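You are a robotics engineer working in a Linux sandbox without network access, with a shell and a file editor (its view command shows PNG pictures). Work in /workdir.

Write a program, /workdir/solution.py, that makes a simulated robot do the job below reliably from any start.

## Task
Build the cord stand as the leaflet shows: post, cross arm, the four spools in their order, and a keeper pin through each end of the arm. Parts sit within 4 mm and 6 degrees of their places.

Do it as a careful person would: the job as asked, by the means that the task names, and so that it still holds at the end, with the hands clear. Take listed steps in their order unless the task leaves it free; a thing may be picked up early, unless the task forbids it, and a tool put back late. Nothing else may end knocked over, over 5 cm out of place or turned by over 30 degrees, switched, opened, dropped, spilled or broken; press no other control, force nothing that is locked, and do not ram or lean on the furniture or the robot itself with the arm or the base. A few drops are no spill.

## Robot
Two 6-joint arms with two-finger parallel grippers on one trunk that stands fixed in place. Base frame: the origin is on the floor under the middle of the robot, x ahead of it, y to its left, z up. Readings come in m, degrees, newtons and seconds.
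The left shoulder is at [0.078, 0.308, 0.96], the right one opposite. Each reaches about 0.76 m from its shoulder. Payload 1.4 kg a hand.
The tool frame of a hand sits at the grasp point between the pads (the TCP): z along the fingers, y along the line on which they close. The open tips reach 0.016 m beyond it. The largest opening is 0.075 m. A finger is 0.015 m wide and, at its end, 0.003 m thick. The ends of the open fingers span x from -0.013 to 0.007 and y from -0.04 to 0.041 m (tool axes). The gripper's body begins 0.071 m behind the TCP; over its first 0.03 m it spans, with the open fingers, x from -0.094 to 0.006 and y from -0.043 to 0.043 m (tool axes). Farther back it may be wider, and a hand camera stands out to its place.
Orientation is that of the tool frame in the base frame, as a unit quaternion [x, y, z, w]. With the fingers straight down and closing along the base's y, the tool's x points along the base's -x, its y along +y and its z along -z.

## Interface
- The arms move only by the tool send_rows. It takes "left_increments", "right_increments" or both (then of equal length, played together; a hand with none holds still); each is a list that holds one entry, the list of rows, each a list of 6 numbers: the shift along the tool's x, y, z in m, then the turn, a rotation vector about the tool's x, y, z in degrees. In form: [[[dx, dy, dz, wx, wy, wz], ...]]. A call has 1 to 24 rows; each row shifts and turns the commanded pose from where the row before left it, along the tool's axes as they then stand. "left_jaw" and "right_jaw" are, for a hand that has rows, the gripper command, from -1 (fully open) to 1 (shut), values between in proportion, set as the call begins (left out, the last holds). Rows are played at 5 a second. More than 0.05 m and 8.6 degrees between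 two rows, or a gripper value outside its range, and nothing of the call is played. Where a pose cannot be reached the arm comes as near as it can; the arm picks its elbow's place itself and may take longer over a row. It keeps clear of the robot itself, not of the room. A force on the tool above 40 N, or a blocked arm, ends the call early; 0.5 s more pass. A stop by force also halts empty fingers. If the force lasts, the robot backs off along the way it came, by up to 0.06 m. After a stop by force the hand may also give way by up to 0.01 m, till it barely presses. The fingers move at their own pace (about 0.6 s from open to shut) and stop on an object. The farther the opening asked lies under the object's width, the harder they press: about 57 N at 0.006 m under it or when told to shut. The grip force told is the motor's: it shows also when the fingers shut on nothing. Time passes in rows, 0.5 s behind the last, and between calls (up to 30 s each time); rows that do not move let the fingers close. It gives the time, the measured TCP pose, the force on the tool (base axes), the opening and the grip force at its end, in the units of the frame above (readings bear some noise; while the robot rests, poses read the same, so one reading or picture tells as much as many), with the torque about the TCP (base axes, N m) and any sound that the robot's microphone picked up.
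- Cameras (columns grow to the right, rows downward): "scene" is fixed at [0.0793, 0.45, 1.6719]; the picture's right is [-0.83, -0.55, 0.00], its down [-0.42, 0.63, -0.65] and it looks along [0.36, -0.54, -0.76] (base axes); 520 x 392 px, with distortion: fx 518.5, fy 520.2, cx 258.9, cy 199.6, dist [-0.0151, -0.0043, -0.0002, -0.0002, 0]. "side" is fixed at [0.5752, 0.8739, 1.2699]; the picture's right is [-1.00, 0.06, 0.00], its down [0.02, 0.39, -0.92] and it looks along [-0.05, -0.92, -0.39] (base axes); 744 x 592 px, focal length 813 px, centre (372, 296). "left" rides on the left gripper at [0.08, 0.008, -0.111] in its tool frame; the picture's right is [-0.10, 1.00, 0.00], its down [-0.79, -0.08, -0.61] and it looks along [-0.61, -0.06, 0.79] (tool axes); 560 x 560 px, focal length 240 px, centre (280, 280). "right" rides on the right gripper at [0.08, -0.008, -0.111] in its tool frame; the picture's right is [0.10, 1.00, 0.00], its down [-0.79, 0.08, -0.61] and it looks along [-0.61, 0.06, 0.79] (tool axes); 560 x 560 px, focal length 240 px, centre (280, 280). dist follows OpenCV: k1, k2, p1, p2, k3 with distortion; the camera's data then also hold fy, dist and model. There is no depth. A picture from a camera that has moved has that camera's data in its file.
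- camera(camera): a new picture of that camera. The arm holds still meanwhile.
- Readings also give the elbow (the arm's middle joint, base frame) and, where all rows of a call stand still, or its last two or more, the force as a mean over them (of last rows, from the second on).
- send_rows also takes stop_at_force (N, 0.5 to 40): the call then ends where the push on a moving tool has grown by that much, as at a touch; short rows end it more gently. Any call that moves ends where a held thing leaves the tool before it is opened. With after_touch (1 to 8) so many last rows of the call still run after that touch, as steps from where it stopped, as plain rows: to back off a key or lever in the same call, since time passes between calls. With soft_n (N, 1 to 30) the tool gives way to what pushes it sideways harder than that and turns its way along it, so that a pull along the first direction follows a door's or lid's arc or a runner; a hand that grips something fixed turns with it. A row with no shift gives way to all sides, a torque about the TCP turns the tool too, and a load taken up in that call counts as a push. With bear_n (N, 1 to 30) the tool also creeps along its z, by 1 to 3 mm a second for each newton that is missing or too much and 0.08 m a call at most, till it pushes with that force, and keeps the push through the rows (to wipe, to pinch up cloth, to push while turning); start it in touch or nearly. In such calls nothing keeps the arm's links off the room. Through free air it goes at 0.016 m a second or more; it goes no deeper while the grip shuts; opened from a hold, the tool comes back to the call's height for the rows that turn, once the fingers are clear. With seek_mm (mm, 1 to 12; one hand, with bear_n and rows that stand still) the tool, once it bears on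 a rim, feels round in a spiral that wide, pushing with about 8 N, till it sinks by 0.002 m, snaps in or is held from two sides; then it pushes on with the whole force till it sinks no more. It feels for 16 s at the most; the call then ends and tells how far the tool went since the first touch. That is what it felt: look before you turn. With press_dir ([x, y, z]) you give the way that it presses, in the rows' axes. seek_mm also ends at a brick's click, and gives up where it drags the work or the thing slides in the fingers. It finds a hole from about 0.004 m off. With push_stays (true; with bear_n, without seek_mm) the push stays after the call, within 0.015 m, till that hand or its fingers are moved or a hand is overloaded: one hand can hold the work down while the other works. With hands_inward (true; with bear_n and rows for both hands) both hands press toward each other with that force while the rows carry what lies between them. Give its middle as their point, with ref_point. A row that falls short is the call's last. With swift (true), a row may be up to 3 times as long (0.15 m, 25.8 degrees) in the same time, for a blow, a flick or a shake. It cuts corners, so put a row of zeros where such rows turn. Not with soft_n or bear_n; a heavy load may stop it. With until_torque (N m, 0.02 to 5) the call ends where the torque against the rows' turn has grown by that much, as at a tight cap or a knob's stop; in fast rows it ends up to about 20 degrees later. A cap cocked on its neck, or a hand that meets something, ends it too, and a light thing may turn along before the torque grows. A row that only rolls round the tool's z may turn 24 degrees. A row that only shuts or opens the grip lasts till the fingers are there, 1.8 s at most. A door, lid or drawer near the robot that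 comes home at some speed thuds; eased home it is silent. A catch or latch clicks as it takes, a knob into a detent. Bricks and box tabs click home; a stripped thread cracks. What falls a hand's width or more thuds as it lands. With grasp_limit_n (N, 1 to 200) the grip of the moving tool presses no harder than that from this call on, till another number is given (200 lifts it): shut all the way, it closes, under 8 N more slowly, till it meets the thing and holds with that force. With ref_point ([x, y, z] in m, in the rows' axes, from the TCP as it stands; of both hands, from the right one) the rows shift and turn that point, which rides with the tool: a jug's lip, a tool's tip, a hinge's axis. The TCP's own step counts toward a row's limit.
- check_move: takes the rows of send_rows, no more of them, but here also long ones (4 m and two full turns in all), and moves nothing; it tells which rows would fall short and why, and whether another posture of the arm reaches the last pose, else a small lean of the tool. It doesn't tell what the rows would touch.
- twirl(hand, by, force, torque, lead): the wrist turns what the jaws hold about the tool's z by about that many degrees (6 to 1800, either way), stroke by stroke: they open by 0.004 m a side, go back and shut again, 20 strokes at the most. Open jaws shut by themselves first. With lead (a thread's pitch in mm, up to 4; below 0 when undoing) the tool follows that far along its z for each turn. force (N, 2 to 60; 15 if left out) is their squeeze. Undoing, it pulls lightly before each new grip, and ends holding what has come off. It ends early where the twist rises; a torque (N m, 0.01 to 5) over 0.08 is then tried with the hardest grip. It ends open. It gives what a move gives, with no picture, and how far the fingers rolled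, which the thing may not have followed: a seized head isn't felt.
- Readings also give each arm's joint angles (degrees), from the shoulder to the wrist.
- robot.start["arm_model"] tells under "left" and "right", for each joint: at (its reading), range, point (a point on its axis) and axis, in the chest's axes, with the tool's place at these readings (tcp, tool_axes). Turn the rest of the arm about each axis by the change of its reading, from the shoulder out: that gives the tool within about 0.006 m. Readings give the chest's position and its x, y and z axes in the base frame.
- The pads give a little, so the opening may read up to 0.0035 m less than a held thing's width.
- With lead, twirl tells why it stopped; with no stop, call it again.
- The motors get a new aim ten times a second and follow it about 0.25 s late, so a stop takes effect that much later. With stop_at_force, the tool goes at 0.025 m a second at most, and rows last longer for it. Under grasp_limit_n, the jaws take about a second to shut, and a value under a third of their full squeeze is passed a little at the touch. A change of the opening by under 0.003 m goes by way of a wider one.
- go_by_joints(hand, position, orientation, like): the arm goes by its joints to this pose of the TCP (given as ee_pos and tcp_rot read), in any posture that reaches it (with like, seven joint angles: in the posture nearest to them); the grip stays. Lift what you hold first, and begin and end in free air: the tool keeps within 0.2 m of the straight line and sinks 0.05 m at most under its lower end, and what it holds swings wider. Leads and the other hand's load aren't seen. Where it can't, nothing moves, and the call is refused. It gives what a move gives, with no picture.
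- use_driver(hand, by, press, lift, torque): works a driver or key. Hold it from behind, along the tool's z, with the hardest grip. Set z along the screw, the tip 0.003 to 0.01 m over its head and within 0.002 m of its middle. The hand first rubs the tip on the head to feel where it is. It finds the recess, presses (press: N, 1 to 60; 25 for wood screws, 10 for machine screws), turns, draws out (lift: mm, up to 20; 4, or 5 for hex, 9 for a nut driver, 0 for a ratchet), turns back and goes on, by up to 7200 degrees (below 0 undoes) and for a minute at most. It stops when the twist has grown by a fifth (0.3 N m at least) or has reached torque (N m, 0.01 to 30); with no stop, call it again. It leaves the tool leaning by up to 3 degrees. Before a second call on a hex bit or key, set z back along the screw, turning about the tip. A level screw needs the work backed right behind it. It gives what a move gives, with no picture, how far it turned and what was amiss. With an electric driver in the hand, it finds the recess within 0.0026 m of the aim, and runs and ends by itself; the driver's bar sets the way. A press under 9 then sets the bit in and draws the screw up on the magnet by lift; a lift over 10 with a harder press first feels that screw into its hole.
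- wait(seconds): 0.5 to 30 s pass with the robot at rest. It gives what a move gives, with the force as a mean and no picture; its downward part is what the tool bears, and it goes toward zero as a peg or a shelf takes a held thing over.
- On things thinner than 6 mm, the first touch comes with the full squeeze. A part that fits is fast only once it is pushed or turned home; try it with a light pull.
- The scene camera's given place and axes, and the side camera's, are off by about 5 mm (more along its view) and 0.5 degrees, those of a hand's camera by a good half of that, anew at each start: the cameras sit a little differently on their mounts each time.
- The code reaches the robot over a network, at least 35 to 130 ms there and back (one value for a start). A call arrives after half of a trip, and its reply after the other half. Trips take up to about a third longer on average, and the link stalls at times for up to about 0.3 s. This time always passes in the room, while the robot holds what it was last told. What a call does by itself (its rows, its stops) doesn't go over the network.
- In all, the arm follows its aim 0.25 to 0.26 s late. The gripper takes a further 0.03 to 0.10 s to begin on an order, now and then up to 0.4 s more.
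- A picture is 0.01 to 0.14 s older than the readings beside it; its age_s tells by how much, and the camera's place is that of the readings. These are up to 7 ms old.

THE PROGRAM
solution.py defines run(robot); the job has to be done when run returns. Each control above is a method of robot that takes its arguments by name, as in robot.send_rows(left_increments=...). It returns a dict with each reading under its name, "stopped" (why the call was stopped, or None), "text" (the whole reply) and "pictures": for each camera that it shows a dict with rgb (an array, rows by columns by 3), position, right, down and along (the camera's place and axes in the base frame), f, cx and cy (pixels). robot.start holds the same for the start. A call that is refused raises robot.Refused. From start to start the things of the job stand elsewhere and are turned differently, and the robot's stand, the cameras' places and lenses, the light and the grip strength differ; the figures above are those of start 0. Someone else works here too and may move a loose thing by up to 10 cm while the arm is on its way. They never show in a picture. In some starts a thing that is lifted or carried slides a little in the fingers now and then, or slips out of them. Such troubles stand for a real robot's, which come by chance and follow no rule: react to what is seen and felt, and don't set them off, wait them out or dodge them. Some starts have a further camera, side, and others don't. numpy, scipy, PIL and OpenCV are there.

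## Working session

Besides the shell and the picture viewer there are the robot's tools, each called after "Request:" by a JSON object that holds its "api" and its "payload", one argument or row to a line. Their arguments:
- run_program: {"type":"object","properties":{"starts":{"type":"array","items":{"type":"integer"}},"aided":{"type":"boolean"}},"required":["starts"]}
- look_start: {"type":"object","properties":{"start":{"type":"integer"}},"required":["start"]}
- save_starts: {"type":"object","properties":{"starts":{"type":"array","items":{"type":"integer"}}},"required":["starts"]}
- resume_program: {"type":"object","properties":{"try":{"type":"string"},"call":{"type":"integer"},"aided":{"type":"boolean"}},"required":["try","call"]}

Start 0 reads:
clock: 0.0
left_ee_pos: [0.2916, 0.4166, 0.9652]
left_tcp_rot: [-0.004, 1.0, 0.002, -0.007]
left_wrist_force: [-0.5, -0.2, 0.2]
left_ft_torque: [0.0, 0.02, 0.02]
left_grip_width: 0.0749
left_grasp_force: 0.1
left_joint angles: [-22.7, 6.6, 0.0, 101.1, 72.9, 90.5, -22.2]
left_elbow: [0.107, 0.3189, 1.2221]
right_ee_pos: [0.227, -0.5043, 0.9681]
right_tcp_rot: [0.003, 1.0, -0.003, -0.001]
right_wrist_force: [0.5, 0.1, 0.5]
right_ft_torque: [0.02, 0.0, 0.0]
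right_grip_width: 0.0749
right_grasp_force: 0.0
right_joint angles: [-44.0, 4.7, 0.0, 102.5, 72.7, 90.3, -43.6]
right_elbow: [0.09, -0.3291, 1.2232]
chest position: [-0.0, -0.0002, 0.96]
chest axes: [[1.0, 0.0, 0.0], [0.0, 1.0, 0.0], [0.0, 0.0, 1.0]]
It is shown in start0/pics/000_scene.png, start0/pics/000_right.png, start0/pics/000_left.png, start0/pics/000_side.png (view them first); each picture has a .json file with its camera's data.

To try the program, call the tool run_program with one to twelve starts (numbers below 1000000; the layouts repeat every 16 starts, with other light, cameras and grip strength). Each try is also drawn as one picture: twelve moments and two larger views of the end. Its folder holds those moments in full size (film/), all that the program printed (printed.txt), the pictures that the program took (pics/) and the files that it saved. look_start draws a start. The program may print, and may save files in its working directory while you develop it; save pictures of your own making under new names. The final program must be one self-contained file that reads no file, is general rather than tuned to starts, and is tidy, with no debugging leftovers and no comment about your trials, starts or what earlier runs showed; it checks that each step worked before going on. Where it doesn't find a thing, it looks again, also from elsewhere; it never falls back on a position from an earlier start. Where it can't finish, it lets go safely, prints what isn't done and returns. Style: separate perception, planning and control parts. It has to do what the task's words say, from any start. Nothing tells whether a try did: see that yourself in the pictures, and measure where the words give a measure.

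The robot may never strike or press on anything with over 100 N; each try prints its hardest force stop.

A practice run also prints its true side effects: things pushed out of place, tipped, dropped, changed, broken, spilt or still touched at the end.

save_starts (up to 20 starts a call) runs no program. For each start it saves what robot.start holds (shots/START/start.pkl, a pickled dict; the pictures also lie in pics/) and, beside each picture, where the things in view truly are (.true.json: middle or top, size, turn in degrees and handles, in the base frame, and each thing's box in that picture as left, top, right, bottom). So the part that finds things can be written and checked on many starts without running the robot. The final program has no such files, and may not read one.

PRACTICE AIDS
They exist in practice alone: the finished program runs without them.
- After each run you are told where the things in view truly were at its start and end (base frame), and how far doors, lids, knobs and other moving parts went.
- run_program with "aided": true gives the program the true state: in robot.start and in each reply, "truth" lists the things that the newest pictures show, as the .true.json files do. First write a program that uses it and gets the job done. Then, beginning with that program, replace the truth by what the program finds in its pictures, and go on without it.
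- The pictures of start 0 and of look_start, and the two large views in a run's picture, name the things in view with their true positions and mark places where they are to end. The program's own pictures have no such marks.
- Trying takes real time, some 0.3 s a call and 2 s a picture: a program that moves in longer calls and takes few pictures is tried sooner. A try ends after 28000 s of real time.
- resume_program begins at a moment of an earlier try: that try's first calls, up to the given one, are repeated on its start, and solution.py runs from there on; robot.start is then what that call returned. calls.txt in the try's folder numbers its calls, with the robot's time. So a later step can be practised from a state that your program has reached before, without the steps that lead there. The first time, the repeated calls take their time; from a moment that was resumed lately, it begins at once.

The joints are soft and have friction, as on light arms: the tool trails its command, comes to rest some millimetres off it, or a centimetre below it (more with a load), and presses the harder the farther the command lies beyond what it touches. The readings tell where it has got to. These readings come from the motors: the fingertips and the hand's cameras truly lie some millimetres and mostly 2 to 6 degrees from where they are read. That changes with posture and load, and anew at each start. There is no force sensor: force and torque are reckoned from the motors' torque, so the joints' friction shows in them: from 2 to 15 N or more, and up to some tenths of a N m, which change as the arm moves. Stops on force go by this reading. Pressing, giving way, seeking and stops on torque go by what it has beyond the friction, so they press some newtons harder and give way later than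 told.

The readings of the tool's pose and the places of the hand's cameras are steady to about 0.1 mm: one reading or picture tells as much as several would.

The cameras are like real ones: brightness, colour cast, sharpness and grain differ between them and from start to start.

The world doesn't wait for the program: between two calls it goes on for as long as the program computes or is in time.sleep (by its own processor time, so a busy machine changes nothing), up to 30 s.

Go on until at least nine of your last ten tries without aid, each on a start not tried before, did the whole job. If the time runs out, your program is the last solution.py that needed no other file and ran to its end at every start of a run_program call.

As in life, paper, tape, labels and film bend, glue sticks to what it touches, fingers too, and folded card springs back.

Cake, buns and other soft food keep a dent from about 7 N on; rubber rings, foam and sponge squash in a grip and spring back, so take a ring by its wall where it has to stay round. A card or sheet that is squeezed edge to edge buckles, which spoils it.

```bash
cd /workdir; ls -laR . | head -50; cat start0/pics/*.json; nproc; free -g; python3 -V; python3 -c "import cv2, scipy, numpy; print(cv2.__version__, scipy.__version__, numpy.__version__)"; pip list 2>/dev/null
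```

```text
.:
total 16
drwxr-xr-x  4 agent agent 4096 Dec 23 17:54 .
drwxr-xr-x 22 root  root  4096 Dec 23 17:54 ..
drwxr-xr-x  2 agent agent 4096 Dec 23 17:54 pics
drwxr-xr-x  3 agent agent 4096 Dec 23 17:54 start0

./pics:
total 8
drwxr-xr-x 2 agent agent 4096 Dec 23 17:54 .
drwxr-xr-x 4 agent agent 4096 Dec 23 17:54 ..

./start0:
total 12
drwxr-xr-x 3 agent agent 4096 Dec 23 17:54 .
drwxr-xr-x 4 agent agent 4096 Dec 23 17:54 ..
drwxr-xr-x 2 agent agent 4096 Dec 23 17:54 pics

./start0/pics:
total 1852
drwxr-xr-x 2 agent agent   4096 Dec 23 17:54 .
drwxr-xr-x 3 agent agent   4096 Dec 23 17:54 ..
-rw-r--r-- 1 agent agent    193 Jan  1  1970 000_left.json
-rw-r--r-- 1 agent agent 398028 Jan  1  1970 000_left.png
-rw-r--r-- 1 agent agent    197 Jan  1  1970 000_right.json
-rw-r--r-- 1 agent agent 448486 Jan  1  1970 000_right.png
-rw-r--r-- 1 agent agent    277 Jan  1  1970 000_scene.json
-rw-r--r-- 1 agent agent 316639 Jan  1  1970 000_scene.png
-rw-r--r-- 1 agent agent    197 Jan  1  1970 000_side.json
-rw-r--r-- 1 agent agent 698220 Jan  1  1970 000_side.png
{"position": [0.213, 0.4227, 1.078], "right": [0.0863, 0.9963, 0.0024], "down": [0.7961, -0.0705, 0.601], "along": [0.599, -0.05, -0.7992], "f": 240.4, "cx": 280.0, "cy": 280.0, "age_s": 0.015}{"position": [0.146, -0.5116, 1.08], "right": [-0.0926, 0.9957, -0.0053], "down": [0.7878, 0.0765, 0.6111], "along": [0.6089, 0.0524, -0.7914], "f": 240.4, "cx": 280.0, "cy": 280.0, "age_s": 0.047}{"position": [0.0793, 0.45, 1.6719], "right": [-0.8327, -0.5537, 0.0], "down": [-0.422, 0.6346, -0.6474], "along": [0.3585, -0.5392, -0.7621], "f": 518.5, "cx": 258.9, "cy": 199.6, "fy": 520.2, "dist": [-0.0151, -0.0043, -0.0002, -0.0002, 0], "model": "radial", "age_s": 0.081}{"position": [0.5752, 0.8739, 1.2699], "right": [-0.9982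, 0.0593, 0.0], "down": [0.0231, 0.3882, -0.9213], "along": [-0.0546, -0.9196, -0.3889], "f": 813.3, "cx": 372.0, "cy": 296.0, "age_s": 0.04}2
               total        used        free      shared  buff/cache   available
Mem:               3           0           3           0           0           3
Swap:              0           0           0
Python 3.13.15
4.12.0 1.16.1 2.3.5
```

View /workdir/start0/pics/000_scene.png

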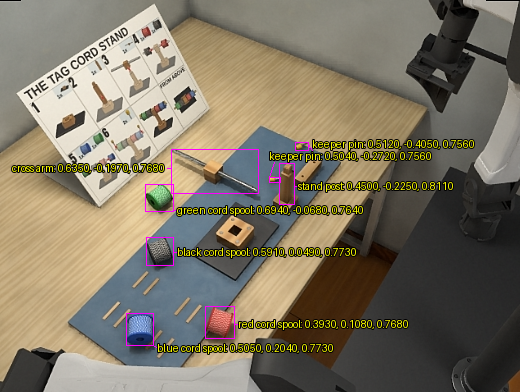

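View /workdir/start0/pics/000_right.png

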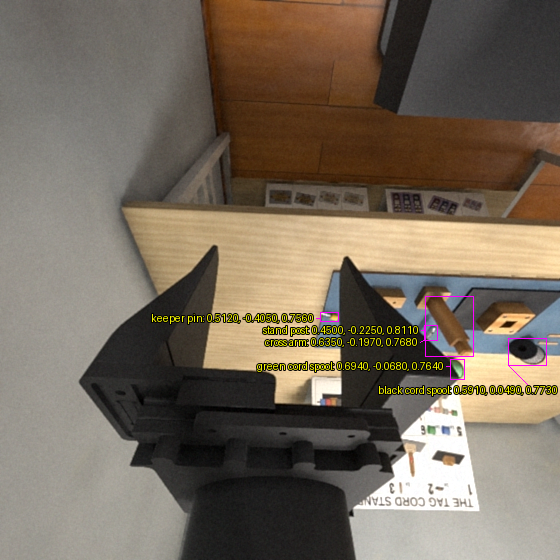

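View /workdir/start0/pics/000_left.png

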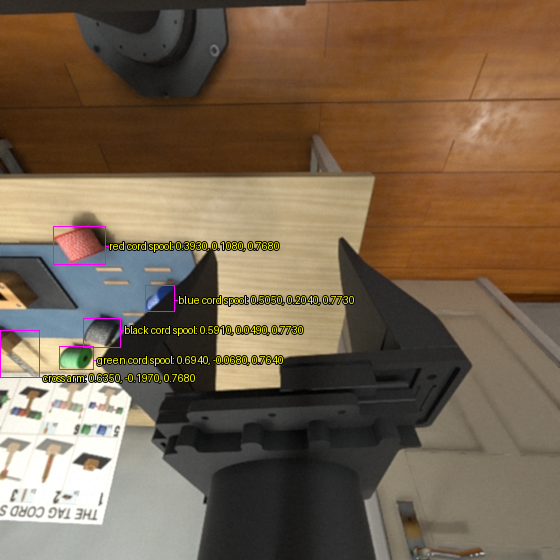

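View /workdir/start0/pics/000_side.png

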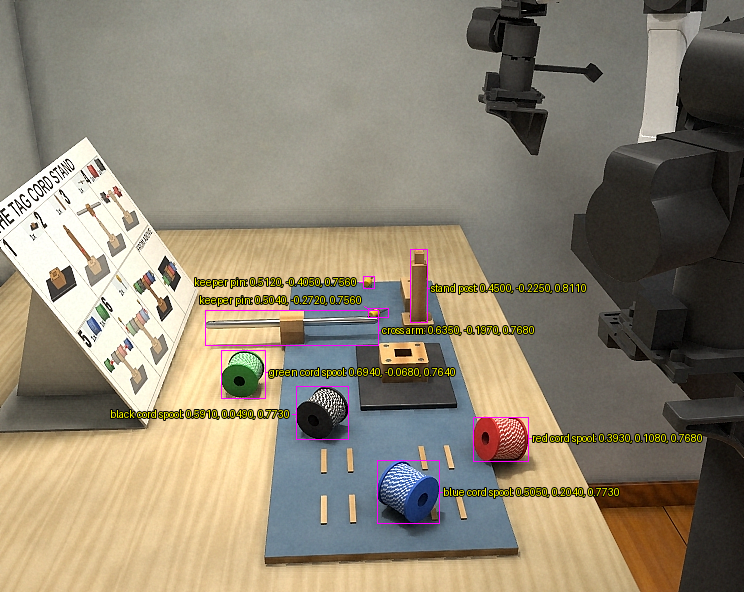

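Request:
{"api": "save_starts", "payload": {
  "starts": [0,1,2,3,4,5,6,7,8,9,10,11,12,13,14,15]
}}

```text
shots/0: start.pkl, pics/000_scene.true.json, pics/000_right.true.json, pics/000_left.true.json, pics/000_side.true.json
shots/1: start.pkl, pics/000_scene.true.json, pics/000_right.true.json, pics/000_left.true.json, pics/000_side.true.json
shots/2: start.pkl, pics/000_scene.true.json, pics/000_right.true.json, pics/000_left.true.json, pics/000_side.true.json
shots/3: start.pkl, pics/000_scene.true.json, pics/000_right.true.json, pics/000_left.true.json, pics/000_side.true.json
shots/4: start.pkl, pics/000_scene.true.json, pics/000_right.true.json, pics/000_left.true.json, pics/000_side.true.json
shots/5: start.pkl, pics/000_scene.true.json, pics/000_right.true.json, pics/000_left.true.json, pics/000_side.true.json
shots/6: start.pkl, pics/000_scene.true.json, pics/000_right.true.json, pics/000_left.true.json, pics/000_side.true.json
shots/7: start.pkl, pics/000_scene.true.json, pics/000_right.true.json, pics/000_left.true.json, pics/000_side.true.json
shots/8: start.pkl, pics/000_scene.true.json, pics/000_right.true.json, pics/000_left.true.json, pics/000_side.true.json
shots/9: start.pkl, pics/000_scene.true.json, pics/000_right.true.json, pics/000_left.true.json, pics/000_side.true.json
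shots/10: start.pkl, pics/000_scene.true.json, pics/000_right.true.json, pics/000_left.true.json, pics/000_side.true.json
shots/11: start.pkl, pics/000_scene.true.json, pics/000_right.true.json, pics/000_left.true.json, pics/000_side.true.json
shots/12: start.pkl, pics/000_scene.true.json, pics/000_right.true.json, pics/000_left.true.json, pics/000_side.true.json
shots/13: start.pkl, pics/000_scene.true.json, pics/000_right.true.json, pics/000_left.true.json, pics/000_side.true.json
shots/14: start.pkl, pics/000_scene.true.json, pics/000_right.true.json, pics/000_left.true.json, pics/000_side.true.json
shots/15: start.pkl, pics/000_scene.true.json, pics/000_right.true.json, pics/000_left.true.json, pics/000_side.true.json
```

```bash
cd /workdir; ls shots/0 shots/0/pics; cat shots/0/pics/000_scene.true.json; echo; cat shots/0/pics/000_side.true.json; python3 - <<'E'
import pickle, numpy as np
d=pickle.load(open('shots/0/start.pkl','rb'))
def show(d,ind=0):
    for k,v in d.items():
        if isinstance(v,dict):
            print(' '*ind,k); show(v,ind+2)
        elif isinstance(v,np.ndarray) and v.size>20: print(' '*ind,k,v.shape,v.dtype)
        else: print(' '*ind,k,repr(v))
show(d)
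E
```

```text
shots/0:
pics
start.pkl

shots/0/pics:
000_left.json
000_left.png
000_left.true.json
000_right.json
000_right.png
000_right.true.json
000_scene.json
000_scene.png
000_scene.true.json
000_side.json
000_side.png
000_side.true.json
{"time_s": 0.0, "things": [{"name": "stand post", "centre": [0.45, -0.225, 0.811], "size": [0.022, 0.022, 0.124], "yaw": -90.0, "tilt": 0, "foot_top_z": [0.749, 0.873], "box": [279, 163, 294, 204]}, {"name": "cross arm", "centre": [0.635, -0.197, 0.768], "size": [0.248, 0.034, 0.038], "yaw": -179.0, "tilt": 0, "foot_top_z": [0.749, 0.787], "box": [171, 149, 258, 193]}, {"name": "black cord spool", "centre": [0.591, 0.049, 0.773], "size": [0.04, 0.048, 0.048], "yaw": 60.0, "tilt": 0, "foot_top_z": [0.749, 0.797], "box": [146, 237, 173, 265]}, {"name": "red cord spool", "centre": [0.393, 0.108, 0.768], "size": [0.04, 0.048, 0.048], "yaw": 19.0, "tilt": 15, "foot_top_z": [0.74, 0.796], "box": [205, 306, 234, 338]}, {"name": "green cord spool", "centre": [0.694, -0.068, 0.764], "size": [0.04, 0.048, 0.048], "yaw": -98.0, "tilt": 0, "foot_top_z": [0.74, 0.788], "box": [145, 184, 173, 211]}, {"name": "blue cord spool", "centre": [0.505, 0.204, 0.773], "size": [0.04, 0.048, 0.048], "yaw": -49.0, "tilt": 0, "foot_top_z": [0.749, 0.797], "box": [126, 313, 153, 345]}, {"name": "keeper pin", "centre": [0.504, -0.272, 0.756], "size": [0.013, 0.013, 0.038], "yaw": 132.0, "tilt": 90, "foot_top_z": [0.749, 0.762], "box": [269, 177, 280, 182]}, {"name": "keeper pin", "centre": [0.512, -0.405, 0.756], "size": [0.013, 0.013, 0.038], "yaw": 158.0, "tilt": 90, "foot_top_z": [0.749, 0.762], "box": [295, 142, 308, 150]}]}
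{"time_s": 0.0, "things": [{"name": "stand post", "centre": [0.45, -0.225, 0.811], "size": [0.022, 0.022, 0.124], "yaw": -90.0, "tilt": 0, "foot_top_z": [0.749, 0.873], "box": [410, 249, 427, 322]}, {"name": "cross arm", "centre": [0.635, -0.197, 0.768], "size": [0.248, 0.034, 0.038], "yaw": -179.0, "tilt": 0, "foot_top_z": [0.749, 0.787], "box": [205, 310, 378, 345]}, {"name": "black cord spool", "centre": [0.591, 0.049, 0.773], "size": [0.04, 0.048, 0.048], "yaw": 60.0, "tilt": 0, "foot_top_z": [0.749, 0.797], "box": [296, 386, 348, 439]}, {"name": "red cord spool", "centre": [0.393, 0.108, 0.768], "size": [0.04, 0.048, 0.048], "yaw": 19.0, "tilt": 15, "foot_top_z": [0.74, 0.796], "box": [473, 417, 528, 461]}, {"name": "green cord spool", "centre": [0.694, -0.068, 0.764], "size": [0.04, 0.048, 0.048], "yaw": -98.0, "tilt": 0, "foot_top_z": [0.74, 0.788], "box": [221, 350, 265, 398]}, {"name": "blue cord spool", "centre": [0.505, 0.204, 0.773], "size": [0.04, 0.048, 0.048], "yaw": -49.0, "tilt": 0, "foot_top_z": [0.749, 0.797], "box": [377, 460, 439, 523]}, {"name": "keeper pin", "centre": [0.504, -0.272, 0.756], "size": [0.013, 0.013, 0.038], "yaw": 132.0, "tilt": 90, "foot_top_z": [0.749, 0.762], "box": [368, 308, 388, 317]}, {"name": "keeper pin", "centre": [0.512, -0.405, 0.756], "size": [0.013, 0.013, 0.038], "yaw": 158.0, "tilt": 90, "foot_top_z": [0.749, 0.762], "box": [363, 276, 374, 288]}]} stopped None
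 text 'clock: 0.0\nleft_ee_pos: [0.2916, 0.4166, 0.9652]\nleft_tcp_rot: [-0.004, 1.0, 0.002, -0.007]\nleft_wrist_force: [-0.5, -0.2, 0.2]\nleft_ft_torque: [0.0, 0.02, 0.02]\nleft_grip_width: 0.0749\nleft_grasp_force: 0.1\nleft_joint angles: [-22.7, 6.6, 0.0, 101.1, 72.9, 90.5, -22.2]\nleft_elbow: [0.107, 0.3189, 1.2221]\nright_ee_pos: [0.227, -0.5043, 0.9681]\nright_tcp_rot: [0.003, 1.0, -0.003, -0.001]\nright_wrist_force: [0.5, 0.1, 0.5]\nright_ft_torque: [0.02, 0.0, 0.0]\nright_grip_width: 0.0749\nright_grasp_force: 0.0\nright_joint angles: [-44.0, 4.7, 0.0, 102.5, 72.7, 90.3, -43.6]\nright_elbow: [0.09, -0.3291, 1.2232]\nchest position: [-0.0, -0.0002, 0.96]\nchest axes: [[1.0, 0.0, 0.0], [0.0, 1.0, 0.0], [0.0, 0.0, 1.0]]'
 clock 0.0
 left_ee_pos [0.2916, 0.4166, 0.9652]
 left_tcp_rot [-0.004, 1.0, 0.002, -0.007]
 left_wrist_force [-0.5, -0.2, 0.2]
 left_ft_torque [0.0, 0.02, 0.02]
 left_grip_width 0.0749
 left_grasp_force 0.1
 left_joint angles [-22.7, 6.6, 0.0, 101.1, 72.9, 90.5, -22.2]
 left_elbow [0.107, 0.3189, 1.2221]
 right_ee_pos [0.227, -0.5043, 0.9681]
 right_tcp_rot [0.003, 1.0, -0.003, -0.001]
 right_wrist_force [0.5, 0.1, 0.5]
 right_ft_torque [0.02, 0.0, 0.0]
 right_grip_width 0.0749
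 right_grasp_force 0.0
 right_joint angles [-44.0, 4.7, 0.0, 102.5, 72.7, 90.3, -43.6]
 right_elbow [0.09, -0.3291, 1.2232]
 chest position [-0.0, -0.0002, 0.96]
 chest axes [[1.0, 0.0, 0.0], [0.0, 1.0, 0.0], [0.0, 0.0, 1.0]]
 pictures
   scene
     position array([0.0793, 0.45  , 1.6719])
     right array([-0.8327, -0.5537,  0.    ])
     down array([-0.422 ,  0.6346, -0.6474])
     along array([ 0.3585, -0.5392, -0.7621])
     f 518.5
     cx 258.9
     cy 199.6
     fy 520.2
     dist array([-0.0151, -0.0043, -0.0002, -0.0002,  0.    ])
     model 'radial'
     age_s 0.081
     rgb (392, 520, 3) uint8
   right
     position array([ 0.146 , -0.5116,  1.08  ])
     right array([-0.0926,  0.9957, -0.0053])
     down array([0.7878, 0.0765, 0.6111])
     along array([ 0.6089,  0.0524, -0.7914])
     f 240.4
     cx 280.0
     cy 280.0
     age_s 0.047
     rgb (560, 560, 3) uint8
   left
     position array([0.213 , 0.4227, 1.078 ])
     right array([0.0863, 0.9963, 0.0024])
     down array([ 0.7961, -0.0705,  0.601 ])
     along array([ 0.599 , -0.05  , -0.7992])
     f 240.4
     cx 280.0
     cy 280.0
     age_s 0.015
     rgb (560, 560, 3) uint8
   side
     position array([0.5752, 0.8739, 1.2699])
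     right array([-0.9982,  0.0593,  0.    ])
     down array([ 0.0231,  0.3882, -0.9213])
     along array([-0.0546, -0.9196, -0.3889])
     f 813.3
     cx 372.0
     cy 296.0
     age_s 0.04
     rgb (592, 744, 3) uint8
 arm_model
   left
     at [-22.75, 6.62, 0.0, 101.1, 72.95, 90.53, -22.23]
     range [[-148.0, 173.0], [-88.0, 118.0], [0.0, 0.0], [2.0, 175.0], [-88.0, 88.0], [2.0, 178.0], [-118.0, 118.0]]
     point [[0.06, 0.3, -0.0409], [0.0785, 0.3077, 0.0], [0.0785, 0.3077, 0.0], [0.1065, 0.3195, 0.2622], [0.3386, 0.4168, 0.2448], [0.3742, 0.4317, 0.1704], [0.3373, 0.4166, 0.1355]]
     axis [[0.0, 0.0, -1.0], [-0.3866, 0.9222, 0.0], [0.0, 0.0, 0.0], [-0.3866, 0.9222, 0.0], [-0.3866, 0.9222, 0.0], [0.9222, 0.3866, -0.0116], [0.0143, -0.004, 0.9999]]
     slides [False, False, False, False, False, False, False]
     tcp [0.2914, 0.4167, 0.0052]
     tool_axes [[-0.9999, -0.009, 0.0142], [-0.009, 1.0, 0.0041], [-0.0143, 0.004, -0.9999]]
   right
     at [-43.98, 4.65, 0.0, 102.48, 72.71, 90.26, -43.57]
     range [[-148.0, 173.0], [-88.0, 118.0], [0.0, 0.0], [2.0, 175.0], [-88.0, 88.0], [2.0, 178.0], [-118.0, 118.0]]
     point [[0.06, -0.3, -0.0409], [0.0744, -0.3139, 0.0], [0.0744, -0.3139, 0.0], [0.0898, -0.3287, 0.2631], [0.271, -0.5036, 0.2483], [0.2996, -0.5312, 0.1744], [0.2711, -0.5039, 0.139]]
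     axis [[0.0, 0.0, 1.0], [0.6944, 0.7196, 0.0], [0.0, 0.0, 0.0], [0.6944, 0.7196, 0.0], [0.6944, 0.7196, 0.0], [-0.7196, 0.6944, -0.0028], [-0.0011, -0.0052, -1.0]]
     slides [False, False, False, False, False, False, False]
     tcp [0.227, -0.5043, 0.0081]
     tool_axes [[-1.0, 0.0071, 0.0011], [0.0071, 1.0, -0.0052], [-0.0011, -0.0052, -1.0]]
```

```bash
cd /workdir; mkdir -p v; python3 - <<'E'
import pickle, numpy as np, cv2, json
ims=[];sides=[]
for s in range(16):
    d=pickle.load(open(f'shots/{s}/start.pkl','rb'))
    print(s, list(d['pictures']), d['left_ee_pos'], d['right_ee_pos'], d['chest position'], [ (k,p['rgb'].shape, p['f']) for k,p in d['pictures'].items()])
    print('   scene', d['pictures']['scene']['position'], d['pictures']['scene']['along'])
    th={}
    for c in d['pictures']:
        for t in json.load(open(f'shots/{s}/pics/000_{c}.true.json'))['things']:
            th[(t['name'],tuple(t['centre']))]=t
    for k,t in sorted(th.items()): print('     ',t['name'],t['centre'],t['size'],t['yaw'],t['tilt'],t['foot_top_z'])
    ims.append(cv2.resize(d['pictures']['scene']['rgb'],(520,392)))
for j in range(4):
    g=np.vstack([np.hstack(ims[4*j+2*i:4*j+2*i+2]) for i in range(2)])
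    cv2.imwrite(f'v/scenes{j}.png',cv2.resize(g[...,::-1],None,fx=1.5,fy=1.5,interpolation=cv2.INTER_CUBIC))
d=pickle.load(open(f'shots/0/start.pkl','rb'))
cv2.imwrite('v/side0.png',cv2.resize(d['pictures']['side']['rgb'][130:580,0:560,::-1],None,fx=2.7,fy=2.7,interpolation=cv2.INTER_CUBIC))
E
```

```text
0 ['scene', 'right', 'left', 'side'] [0.2916, 0.4166, 0.9652] [0.227, -0.5043, 0.9681] [-0.0, -0.0002, 0.96] [('scene', (392, 520, 3), 518.5), ('right', (560, 560, 3), 240.4), ('left', (560, 560, 3), 240.4), ('side', (592, 744, 3), 813.3)]
   scene [0.0793 0.45   1.6719] [ 0.3585 -0.5392 -0.7621]
      black cord spool [0.591, 0.049, 0.773] [0.04, 0.048, 0.048] 60.0 0 [0.749, 0.797]
      blue cord spool [0.505, 0.204, 0.773] [0.04, 0.048, 0.048] -49.0 0 [0.749, 0.797]
      cross arm [0.635, -0.197, 0.768] [0.248, 0.034, 0.038] -179.0 0 [0.749, 0.787]
      green cord spool [0.694, -0.068, 0.764] [0.04, 0.048, 0.048] -98.0 0 [0.74, 0.788]
      keeper pin [0.504, -0.272, 0.756] [0.013, 0.013, 0.038] 132.0 90 [0.749, 0.762]
      keeper pin [0.512, -0.405, 0.756] [0.013, 0.013, 0.038] 158.0 90 [0.749, 0.762]
      red cord spool [0.393, 0.108, 0.768] [0.04, 0.048, 0.048] 19.0 15 [0.74, 0.796]
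      stand post [0.45, -0.225, 0.811] [0.022, 0.022, 0.124] -90.0 0 [0.749, 0.873]
1 ['scene', 'right', 'left', 'side'] [0.2704, 0.0405, 0.9713] [0.3364, -0.2053, 0.9697] [0.0, -0.0, 0.9602] [('scene', (392, 520, 3), 436.1), ('right', (560, 560, 3), 240.4), ('left', (560, 560, 3), 240.4), ('side', (592, 744, 3), 813.3)]
   scene [0.4415 0.4622 1.6092] [-0.0054 -0.5222 -0.8528]
      black cord spool [0.328, -0.045, 0.764] [0.04, 0.048, 0.048] 109.0 0 [0.74, 0.788]
      blue cord spool [0.345, 0.257, 0.769] [0.04, 0.048, 0.048] 22.0 15 [0.739, 0.798]
      blue work board [0.475, -0.025, 0.756] [0.68, 0.24, 0.033] -90.0 0 [0.74, 0.773]
      cross arm [0.527, -0.272, 0.768] [0.248, 0.034, 0.038] -85.0 0 [0.749, 0.787]
      green cord spool [0.572, 0.036, 0.773] [0.04, 0.048, 0.048] -27.0 0 [0.749, 0.797]
      keeper pin [0.319, -0.268, 0.759] [0.013, 0.013, 0.038] 45.0 0 [0.74, 0.778]
      keeper pin [0.423, -0.221, 0.756] [0.013, 0.013, 0.038] 45.0 90 [0.749, 0.762]
      red cord spool [0.309, 0.096, 0.764] [0.04, 0.048, 0.048] -125.0 0 [0.74, 0.788]
      stand foot [0.435, -0.025, 0.767] [0.17, 0.12, 0.036] -90.0 0 [0.749, 0.785]
      stand post [0.4, -0.175, 0.811] [0.022, 0.022, 0.124] -90.0 0 [0.749, 0.873]
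2 ['scene', 'right', 'left', 'side'] [0.3325, 0.2149, 0.9685] [0.2677, -0.0387, 0.9699] [0.0001, 0.0, 0.96] [('scene', (392, 520, 3), 361.7), ('right', (560, 560, 3), 240.4), ('left', (560, 560, 3), 240.4), ('side', (592, 744, 3), 703.0)]
   scene [ 0.793  -0.4016  1.6249] [-0.3795  0.4008 -0.8339]
      black cord spool [0.392, 0.332, 0.774] [0.04, 0.048, 0.048] 139.0 4 [0.749, 0.799]
      blue cord spool [0.305, 0.109, 0.764] [0.04, 0.048, 0.048] 158.0 0 [0.74, 0.788]
      blue work board [0.475, 0.025, 0.756] [0.68, 0.24, 0.033] -90.0 0 [0.74, 0.773]
      cross arm [0.311, -0.123, 0.759] [0.248, 0.034, 0.038] 100.0 0 [0.74, 0.778]
      green cord spool [0.59, 0.294, 0.773] [0.04, 0.048, 0.048] -86.0 0 [0.749, 0.797]
      keeper pin [0.329, -0.322, 0.759] [0.013, 0.013, 0.038] 54.0 0 [0.74, 0.778]
      keeper pin [0.329, 0.048, 0.759] [0.013, 0.013, 0.038] 105.0 0 [0.74, 0.778]
      red cord spool [0.311, 0.187, 0.764] [0.04, 0.048, 0.048] -2.0 0 [0.74, 0.788]
      stand foot [0.435, 0.025, 0.767] [0.17, 0.12, 0.036] -90.0 0 [0.749, 0.785]
      stand post [0.4, -0.125, 0.811] [0.022, 0.022, 0.124] -90.0 0 [0.749, 0.873]
3 ['scene', 'right', 'left', 'side'] [0.2892, 0.1657, 1.0131] [0.3009, -0.1397, 0.9696] [0.0, -0.0, 0.9598] [('scene', (392, 520, 3), 397.3), ('right', (560, 560, 3), 240.4), ('left', (560, 560, 3), 240.4), ('side', (592, 744, 3), 633.6)]
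   scene [0.8694 0.4397 1.5013] [-0.5247 -0.4365 -0.7309]
      black cord spool [0.559, 0.362, 0.768] [0.04, 0.048, 0.048] -139.0 14 [0.74, 0.796]
      blue cord spool [0.576, 0.082, 0.764] [0.04, 0.048, 0.048] 129.0 0 [0.74, 0.788]
      blue work board [0.425, 0.025, 0.756] [0.68, 0.24, 0.033] -90.0 0 [0.74, 0.773]
      cross arm [0.534, -0.097, 0.768] [0.248, 0.034, 0.038] 101.0 0 [0.749, 0.787]
      green cord spool [0.248, -0.017, 0.764] [0.04, 0.048, 0.048] -83.0 0 [0.74, 0.788]
      keeper pin [0.304, -0.341, 0.759] [0.013, 0.013, 0.038] -171.0 0 [0.74, 0.778]
      keeper pin [0.432, -0.173, 0.756] [0.013, 0.013, 0.038] -12.0 90 [0.749, 0.762]
      red cord spool [0.597, 0.22, 0.764] [0.04, 0.048, 0.048] 25.0 0 [0.74, 0.788]
      stand foot [0.385, 0.025, 0.767] [0.17, 0.12, 0.036] -90.0 0 [0.749, 0.785]
      stand post [0.35, -0.125, 0.811] [0.022, 0.022, 0.124] -90.0 0 [0.749, 0.873]
4 ['scene', 'right', 'left', 'side'] [0.3499, 0.2688, 0.9697] [0.2895, -0.4166, 0.9658] [-0.0, 0.0001, 0.96] [('scene', (392, 520, 3), 357.1), ('right', (560, 560, 3), 240.4), ('left', (560, 560, 3), 240.4), ('side', (592, 744, 3), 813.3)]
   scene [ 0.9272 -0.1437  1.6305] [-0.5417  0.1356 -0.8296]
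      black cord spool [0.283, 0.312, 0.768] [0.04, 0.048, 0.048] 161.0 14 [0.74, 0.796]
      blue cord spool [0.368, 0.17, 0.773] [0.04, 0.048, 0.048] -162.0 0 [0.749, 0.797]
      blue work board [0.425, 0.025, 0.756] [0.68, 0.24, 0.033] -90.0 0 [0.74, 0.773]
      cross arm [0.555, -0.085, 0.766] [0.248, 0.034, 0.038] 57.0 19 [0.72, 0.812]
      green cord spool [0.257, 0.236, 0.764] [0.04, 0.048, 0.048] 117.0 0 [0.74, 0.788]
      keeper pin [0.253, -0.266, 0.759] [0.013, 0.013, 0.038] -71.0 0 [0.74, 0.778]
      keeper pin [0.438, -0.083, 0.755] [0.013, 0.013, 0.038] -76.0 90 [0.748, 0.763]
      red cord spool [0.517, 0.071, 0.773] [0.04, 0.048, 0.048] 83.0 0 [0.749, 0.797]
      stand foot [0.385, 0.025, 0.767] [0.17, 0.12, 0.036] -90.0 0 [0.749, 0.785]
      stand post [0.35, -0.125, 0.811] [0.022, 0.022, 0.124] -90.0 0 [0.749, 0.873]
5 ['scene', 'right', 'left', 'side'] [0.2692, 0.0498, 0.9705] [0.3125, -0.2406, 0.9696] [0.0001, 0.0, 0.96] [('scene', (392, 520, 3), 393.6), ('right', (560, 560, 3), 240.4), ('left', (560, 560, 3), 240.4), ('side', (592, 744, 3), 650.0)]
   scene [ 0.8492 -0.3924  1.5924] [-0.4262  0.3466 -0.8356]
      black cord spool [0.607, 0.156, 0.768] [0.04, 0.048, 0.048] -142.0 62 [0.732, 0.805]
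      blue cord spool [0.365, 0.229, 0.768] [0.04, 0.048, 0.048] 119.0 14 [0.74, 0.796]
      blue work board [0.475, -0.125, 0.756] [0.68, 0.24, 0.033] -90.0 0 [0.74, 0.773]
      cross arm [0.615, -0.153, 0.764] [0.248, 0.034, 0.038] -49.0 24 [0.74, 0.789]
      green cord spool [0.319, -0.053, 0.764] [0.04, 0.048, 0.048] -1.0 0 [0.74, 0.788]
      keeper pin [0.341, -0.381, 0.759] [0.013, 0.013, 0.038] -29.0 0 [0.74, 0.778]
      keeper pin [0.415, -0.239, 0.756] [0.013, 0.013, 0.038] 112.0 90 [0.748, 0.763]
      red cord spool [0.371, 0.019, 0.773] [0.04, 0.048, 0.048] -158.0 0 [0.749, 0.797]
      stand foot [0.435, -0.125, 0.767] [0.17, 0.12, 0.036] -90.0 0 [0.749, 0.785]
      stand post [0.4, -0.275, 0.811] [0.022, 0.022, 0.124] -90.0 0 [0.749, 0.873]
6 ['scene', 'right', 'left', 'side'] [0.3186, 0.1082, 0.9699] [0.3327, -0.2115, 0.9695] [-0.0002, -0.0001, 0.96] [('scene', (392, 520, 3), 416.9), ('right', (560, 560, 3), 240.4), ('left', (560, 560, 3), 240.4), ('side', (592, 744, 3), 813.3)]
   scene [0.8833 0.505  1.3684] [-0.5245 -0.5843 -0.6193]
      black cord spool [0.558, 0.098, 0.768] [0.04, 0.048, 0.048] -6.0 14 [0.74, 0.796]
      blue cord spool [0.641, 0.184, 0.764] [0.04, 0.048, 0.048] -60.0 0 [0.74, 0.788]
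      blue work board [0.425, -0.025, 0.756] [0.68, 0.24, 0.033] -90.0 0 [0.74, 0.773]
      cross arm [0.564, -0.26, 0.765] [0.248, 0.034, 0.038] -136.0 21 [0.733, 0.797]
      green cord spool [0.322, 0.169, 0.773] [0.04, 0.048, 0.048] -66.0 0 [0.749, 0.797]
      keeper pin [0.315, -0.279, 0.755] [0.013, 0.013, 0.038] -141.0 90 [0.748, 0.763]
      keeper pin [0.389, -0.209, 0.755] [0.013, 0.013, 0.038] 136.0 90 [0.748, 0.763]
      red cord spool [0.259, 0.012, 0.764] [0.04, 0.048, 0.048] 146.0 0 [0.74, 0.788]
      stand foot [0.385, -0.025, 0.767] [0.17, 0.12, 0.036] -90.0 0 [0.749, 0.785]
      stand post [0.35, -0.175, 0.811] [0.022, 0.022, 0.124] -90.0 0 [0.749, 0.873]
7 ['scene', 'right', 'left', 'side'] [0.2497, 0.4757, 1.0162] [0.2754, -0.4495, 0.9671] [0.0, 0.0, 0.96] [('scene', (392, 520, 3), 439.3), ('right', (560, 560, 3), 240.4), ('left', (560, 560, 3), 240.4), ('side', (592, 744, 3), 813.3)]
   scene [ 0.2372 -0.5163  1.6875] [ 0.2329  0.5473 -0.8039]
      black cord spool [0.456, 0.468, 0.765] [0.04, 0.048, 0.048] -143.0 55 [0.732, 0.798]
      blue cord spool [0.487, 0.189, 0.773] [0.04, 0.048, 0.048] 58.0 0 [0.749, 0.797]
      cross arm [0.662, -0.109, 0.764] [0.248, 0.034, 0.038] -99.0 20 [0.74, 0.787]
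      green cord spool [0.363, 0.132, 0.764] [0.04, 0.048, 0.048] 131.0 0 [0.74, 0.788]
      keeper pin [0.454, -0.287, 0.755] [0.013, 0.013, 0.038] 60.0 90 [0.748, 0.763]
      keeper pin [0.542, -0.231, 0.755] [0.013, 0.013, 0.038] -168.0 90 [0.748, 0.763]
      red cord spool [0.498, 0.27, 0.773] [0.04, 0.048, 0.048] 38.0 0 [0.749, 0.797]
      stand post [0.45, -0.125, 0.811] [0.022, 0.022, 0.124] -90.0 0 [0.749, 0.873]
8 ['scene', 'right', 'left', 'side'] [0.2883, 0.1707, 0.9979] [0.2996, -0.1441, 0.9689] [-0.0001, -0.0001, 0.9602] [('scene', (392, 520, 3), 406.6), ('right', (560, 560, 3), 240.4), ('left', (560, 560, 3), 240.4), ('side', (592, 744, 3), 813.3)]
   scene [ 0.8961 -0.2544  1.5585] [-0.5025  0.3468 -0.7919]
      black cord spool [0.38, 0.155, 0.773] [0.04, 0.048, 0.048] -102.0 0 [0.749, 0.797]
      blue cord spool [0.599, 0.11, 0.764] [0.04, 0.048, 0.048] -38.0 0 [0.74, 0.788]
      blue work board [0.425, 0.025, 0.756] [0.68, 0.24, 0.033] -90.0 0 [0.74, 0.773]
      cross arm [0.612, -0.085, 0.759] [0.248, 0.034, 0.038] 94.0 0 [0.74, 0.778]
      green cord spool [0.327, 0.233, 0.773] [0.04, 0.048, 0.048] -117.0 0 [0.749, 0.797]
      keeper pin [0.263, -0.272, 0.759] [0.013, 0.013, 0.038] -76.0 0 [0.74, 0.778]
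      keeper pin [0.404, -0.215, 0.756] [0.013, 0.013, 0.038] -164.0 90 [0.749, 0.762]
      red cord spool [0.542, 0.403, 0.764] [0.04, 0.048, 0.048] -116.0 0 [0.74, 0.788]
      stand foot [0.385, 0.025, 0.767] [0.17, 0.12, 0.036] -90.0 0 [0.749, 0.785]
      stand post [0.35, -0.125, 0.811] [0.022, 0.022, 0.124] -90.0 0 [0.749, 0.873]
9 ['scene', 'right', 'left', 'side'] [0.3018, 0.2562, 1.0184] [0.2714, -0.0237, 0.9702] [-0.0001, 0.0001, 0.96] [('scene', (392, 520, 3), 342.9), ('right', (560, 560, 3), 240.4), ('left', (560, 560, 3), 240.4), ('side', (592, 744, 3), 701.1)]
   scene [ 0.7564 -0.3249  1.6709] [-0.3468  0.4013 -0.8478]
      black cord spool [0.354, 0.456, 0.76] [0.04, 0.048, 0.048] -69.0 90 [0.74, 0.78]
      blue cord spool [0.583, 0.213, 0.764] [0.04, 0.048, 0.048] -147.0 0 [0.74, 0.788]
      blue work board [0.425, 0.075, 0.756] [0.68, 0.24, 0.033] -90.0 0 [0.74, 0.773]
      cross arm [0.486, -0.221, 0.768] [0.248, 0.034, 0.038] -116.0 0 [0.749, 0.787]
      green cord spool [0.401, 0.256, 0.774] [0.04, 0.048, 0.048] 114.0 114 [0.742, 0.805]
      keeper pin [0.3, -0.187, 0.759] [0.013, 0.013, 0.038] 101.0 0 [0.74, 0.778]
      keeper pin [0.35, -0.15, 0.769] [0.013, 0.013, 0.038] -90.0 0 [0.75, 0.788]
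      red cord spool [0.506, 0.387, 0.773] [0.04, 0.048, 0.048] -23.0 0 [0.749, 0.797]
      stand foot [0.385, 0.075, 0.767] [0.17, 0.12, 0.036] -90.0 0 [0.749, 0.785]
      stand post [0.35, -0.075, 0.811] [0.022, 0.022, 0.124] -90.0 0 [0.749, 0.873]
10 ['scene', 'right', 'left', 'side'] [0.3266, 0.2223, 0.9689] [0.2834, -0.4302, 0.9906] [-0.0, 0.0, 0.9601] [('scene', (392, 520, 3), 391.2), ('right', (560, 560, 3), 240.4), ('left', (560, 560, 3), 240.4), ('side', (592, 744, 3), 813.3)]
   scene [0.9035 0.3739 1.6656] [-0.4434 -0.3026 -0.8437]
      black cord spool [0.367, 0.053, 0.764] [0.04, 0.048, 0.048] 113.0 0 [0.74, 0.788]
      blue cord spool [0.687, 0.197, 0.76] [0.04, 0.048, 0.048] -109.0 90 [0.74, 0.78]
      blue work board [0.525, 0.075, 0.756] [0.68, 0.24, 0.033] -90.0 0 [0.74, 0.773]
      cross arm [0.621, -0.049, 0.768] [0.248, 0.034, 0.038] 111.0 0 [0.749, 0.787]
      green cord spool [0.544, 0.406, 0.771] [0.04, 0.048, 0.048] -80.0 5 [0.745, 0.797]
      keeper pin [0.468, -0.109, 0.755] [0.013, 0.013, 0.038] 107.0 90 [0.748, 0.763]
      keeper pin [0.578, -0.233, 0.755] [0.013, 0.013, 0.038] 125.0 90 [0.748, 0.763]
      red cord spool [0.612, 0.297, 0.773] [0.04, 0.048, 0.048] 110.0 0 [0.749, 0.797]
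      stand foot [0.485, 0.075, 0.767] [0.17, 0.12, 0.036] -90.0 0 [0.749, 0.785]
      stand post [0.45, -0.075, 0.811] [0.022, 0.022, 0.124] -90.0 0 [0.749, 0.873]
11 ['scene', 'right', 'left', 'side'] [0.2534, 0.0972, 1.0267] [0.295, -0.1548, 0.9968] [-0.0003, -0.0001, 0.96] [('scene', (392, 520, 3), 518.5), ('right', (560, 560, 3), 240.4), ('left', (560, 560, 3), 240.4), ('side', (592, 744, 3), 813.3)]
   scene [0.4507 1.0334 1.5338] [ 0.0181 -0.85   -0.5265]
      black cord spool [0.594, 0.101, 0.773] [0.04, 0.048, 0.048] -22.0 0 [0.749, 0.797]
      blue cord spool [0.497, 0.239, 0.773] [0.04, 0.048, 0.048] -95.0 0 [0.749, 0.797]
      blue work board [0.525, -0.075, 0.756] [0.68, 0.24, 0.033] -90.0 0 [0.74, 0.773]
      cross arm [0.667, -0.256, 0.764] [0.248, 0.034, 0.038] -47.0 21 [0.74, 0.788]
      green cord spool [0.36, 0.13, 0.764] [0.04, 0.048, 0.048] 68.0 0 [0.74, 0.788]
      keeper pin [0.357, -0.374, 0.759] [0.013, 0.013, 0.038] 125.0 0 [0.74, 0.778]
      keeper pin [0.38, -0.212, 0.759] [0.013, 0.013, 0.038] -161.0 0 [0.74, 0.778]
      red cord spool [0.355, 0.042, 0.764] [0.04, 0.048, 0.048] -137.0 0 [0.74, 0.788]
      stand foot [0.485, -0.075, 0.767] [0.17, 0.12, 0.036] -90.0 0 [0.749, 0.785]
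      stand post [0.45, -0.225, 0.811] [0.022, 0.022, 0.124] -90.0 0 [0.749, 0.873]
12 ['scene', 'right', 'left', 'side'] [0.3308, 0.2633, 0.9683] [0.2682, -0.0559, 0.97] [0.0001, -0.0001, 0.9602] [('scene', (392, 520, 3), 498.6), ('right', (560, 560, 3), 240.4), ('left', (560, 560, 3), 240.4), ('side', (592, 744, 3), 766.2)]
   scene [ 0.9147 -0.3589  1.9493] [-0.4071  0.3267 -0.853 ]
      black cord spool [0.265, 0.228, 0.764] [0.04, 0.048, 0.048] -162.0 0 [0.74, 0.788]
      blue cord spool [0.425, 0.257, 0.773] [0.04, 0.048, 0.048] 36.0 0 [0.749, 0.797]
      blue work board [0.425, 0.075, 0.756] [0.68, 0.24, 0.033] -90.0 0 [0.74, 0.773]
      cross arm [0.56, -0.007, 0.764] [0.248, 0.034, 0.038] -102.0 25 [0.74, 0.789]
      green cord spool [0.455, 0.411, 0.773] [0.04, 0.048, 0.048] 176.0 0 [0.749, 0.797]
      keeper pin [0.3, -0.214, 0.759] [0.013, 0.013, 0.038] -175.0 0 [0.74, 0.778]
      keeper pin [0.364, -0.123, 0.755] [0.013, 0.013, 0.038] -151.0 90 [0.748, 0.763]
      red cord spool [0.347, 0.27, 0.773] [0.04, 0.048, 0.048] -29.0 0 [0.749, 0.797]
      stand foot [0.385, 0.075, 0.767] [0.17, 0.12, 0.036] -90.0 0 [0.749, 0.785]
      stand post [0.35, -0.075, 0.811] [0.022, 0.022, 0.124] -90.0 0 [0.749, 0.873]
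13 ['scene', 'right', 'left', 'side'] [0.2904, 0.1633, 1.0046] [0.3072, -0.1262, 0.9702] [-0.0002, -0.0, 0.9599] [('scene', (392, 520, 3), 433.9), ('right', (560, 560, 3), 240.4), ('left', (560, 560, 3), 240.4), ('side', (592, 744, 3), 736.6)]
   scene [0.5493 0.7165 1.5046] [-0.1006 -0.6792 -0.727 ]
      black cord spool [0.486, 0.341, 0.765] [0.04, 0.048, 0.048] -29.0 69 [0.734, 0.796]
      blue cord spool [0.438, 0.156, 0.773] [0.04, 0.048, 0.048] -157.0 0 [0.749, 0.797]
      blue work board [0.475, -0.025, 0.756] [0.68, 0.24, 0.033] -90.0 0 [0.74, 0.773]
      cross arm [0.633, -0.14, 0.759] [0.248, 0.034, 0.038] -132.0 0 [0.74, 0.778]
      green cord spool [0.532, 0.37, 0.764] [0.04, 0.048, 0.048] 20.0 120 [0.731, 0.797]
      keeper pin [0.371, -0.268, 0.755] [0.013, 0.013, 0.038] 0.0 90 [0.748, 0.763]
      keeper pin [0.469, -0.179, 0.755] [0.013, 0.013, 0.038] -44.0 90 [0.748, 0.763]
      red cord spool [0.26, 0.306, 0.765] [0.04, 0.048, 0.048] -84.0 143 [0.731, 0.798]
      stand foot [0.435, -0.025, 0.767] [0.17, 0.12, 0.036] -90.0 0 [0.749, 0.785]
      stand post [0.4, -0.175, 0.811] [0.022, 0.022, 0.124] -90.0 0 [0.749, 0.873]
14 ['scene', 'right', 'left', 'side'] [0.3103, 0.2457, 1.0103] [0.2699, -0.0315, 0.9694] [-0.0, 0.0, 0.96] [('scene', (392, 520, 3), 393.7), ('right', (560, 560, 3), 240.4), ('left', (560, 560, 3), 240.4), ('side', (592, 744, 3), 813.3)]
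   scene [ 0.6049 -0.333   1.6924] [-0.2376  0.3855 -0.8916]
      black cord spool [0.255, 0.18, 0.764] [0.04, 0.048, 0.048] 165.0 0 [0.74, 0.788]
      blue cord spool [0.593, 0.129, 0.764] [0.04, 0.048, 0.048] 174.0 0 [0.74, 0.788]
      blue work board [0.425, 0.025, 0.756] [0.68, 0.24, 0.033] -90.0 0 [0.74, 0.773]
      cross arm [0.571, -0.067, 0.759] [0.248, 0.034, 0.038] 122.0 0 [0.74, 0.778]
      green cord spool [0.387, 0.48, 0.765] [0.04, 0.048, 0.048] 9.0 89 [0.741, 0.789]
      keeper pin [0.329, -0.18, 0.756] [0.013, 0.013, 0.038] 165.0 90 [0.749, 0.762]
      keeper pin [0.342, -0.088, 0.756] [0.013, 0.013, 0.038] -92.0 90 [0.749, 0.762]
      red cord spool [0.332, 0.346, 0.773] [0.04, 0.048, 0.048] 146.0 0 [0.749, 0.797]
      stand foot [0.385, 0.025, 0.767] [0.17, 0.12, 0.036] -90.0 0 [0.749, 0.785]
      stand post [0.35, -0.125, 0.811] [0.022, 0.022, 0.124] -90.0 0 [0.749, 0.873]
15 ['scene', 'right', 'left', 'side'] [0.2723, 0.0255, 0.9714] [0.3053, -0.2486, 0.9693] [0.0001, -0.0, 0.96] [('scene', (392, 520, 3), 516.3), ('right', (560, 560, 3), 240.4), ('left', (560, 560, 3), 240.4), ('side', (592, 744, 3), 813.3)]
   scene [0.8056 0.5525 1.5053] [-0.4034 -0.6139 -0.6786]
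      black cord spool [0.276, -0.038, 0.764] [0.04, 0.048, 0.048] 107.0 0 [0.74, 0.788]
      blue cord spool [0.555, 0.202, 0.768] [0.04, 0.048, 0.048] 172.0 15 [0.739, 0.797]
      blue work board [0.425, -0.125, 0.756] [0.68, 0.24, 0.033] -90.0 0 [0.74, 0.773]
      cross arm [0.569, -0.336, 0.763] [0.248, 0.034, 0.038] -54.0 19 [0.74, 0.787]
      green cord spool [0.299, 0.255, 0.764] [0.04, 0.048, 0.048] 158.0 0 [0.74, 0.788]
      keeper pin [0.317, -0.456, 0.755] [0.013, 0.013, 0.038] 171.0 90 [0.748, 0.763]
      keeper pin [0.382, -0.27, 0.756] [0.013, 0.013, 0.038] 151.0 90 [0.749, 0.762]
      red cord spool [0.444, 0.174, 0.773] [0.04, 0.048, 0.048] 87.0 0 [0.749, 0.797]
      stand foot [0.385, -0.125, 0.767] [0.17, 0.12, 0.036] -90.0 0 [0.749, 0.785]
      stand post [0.35, -0.275, 0.811] [0.022, 0.022, 0.124] -90.0 0 [0.749, 0.873]
```

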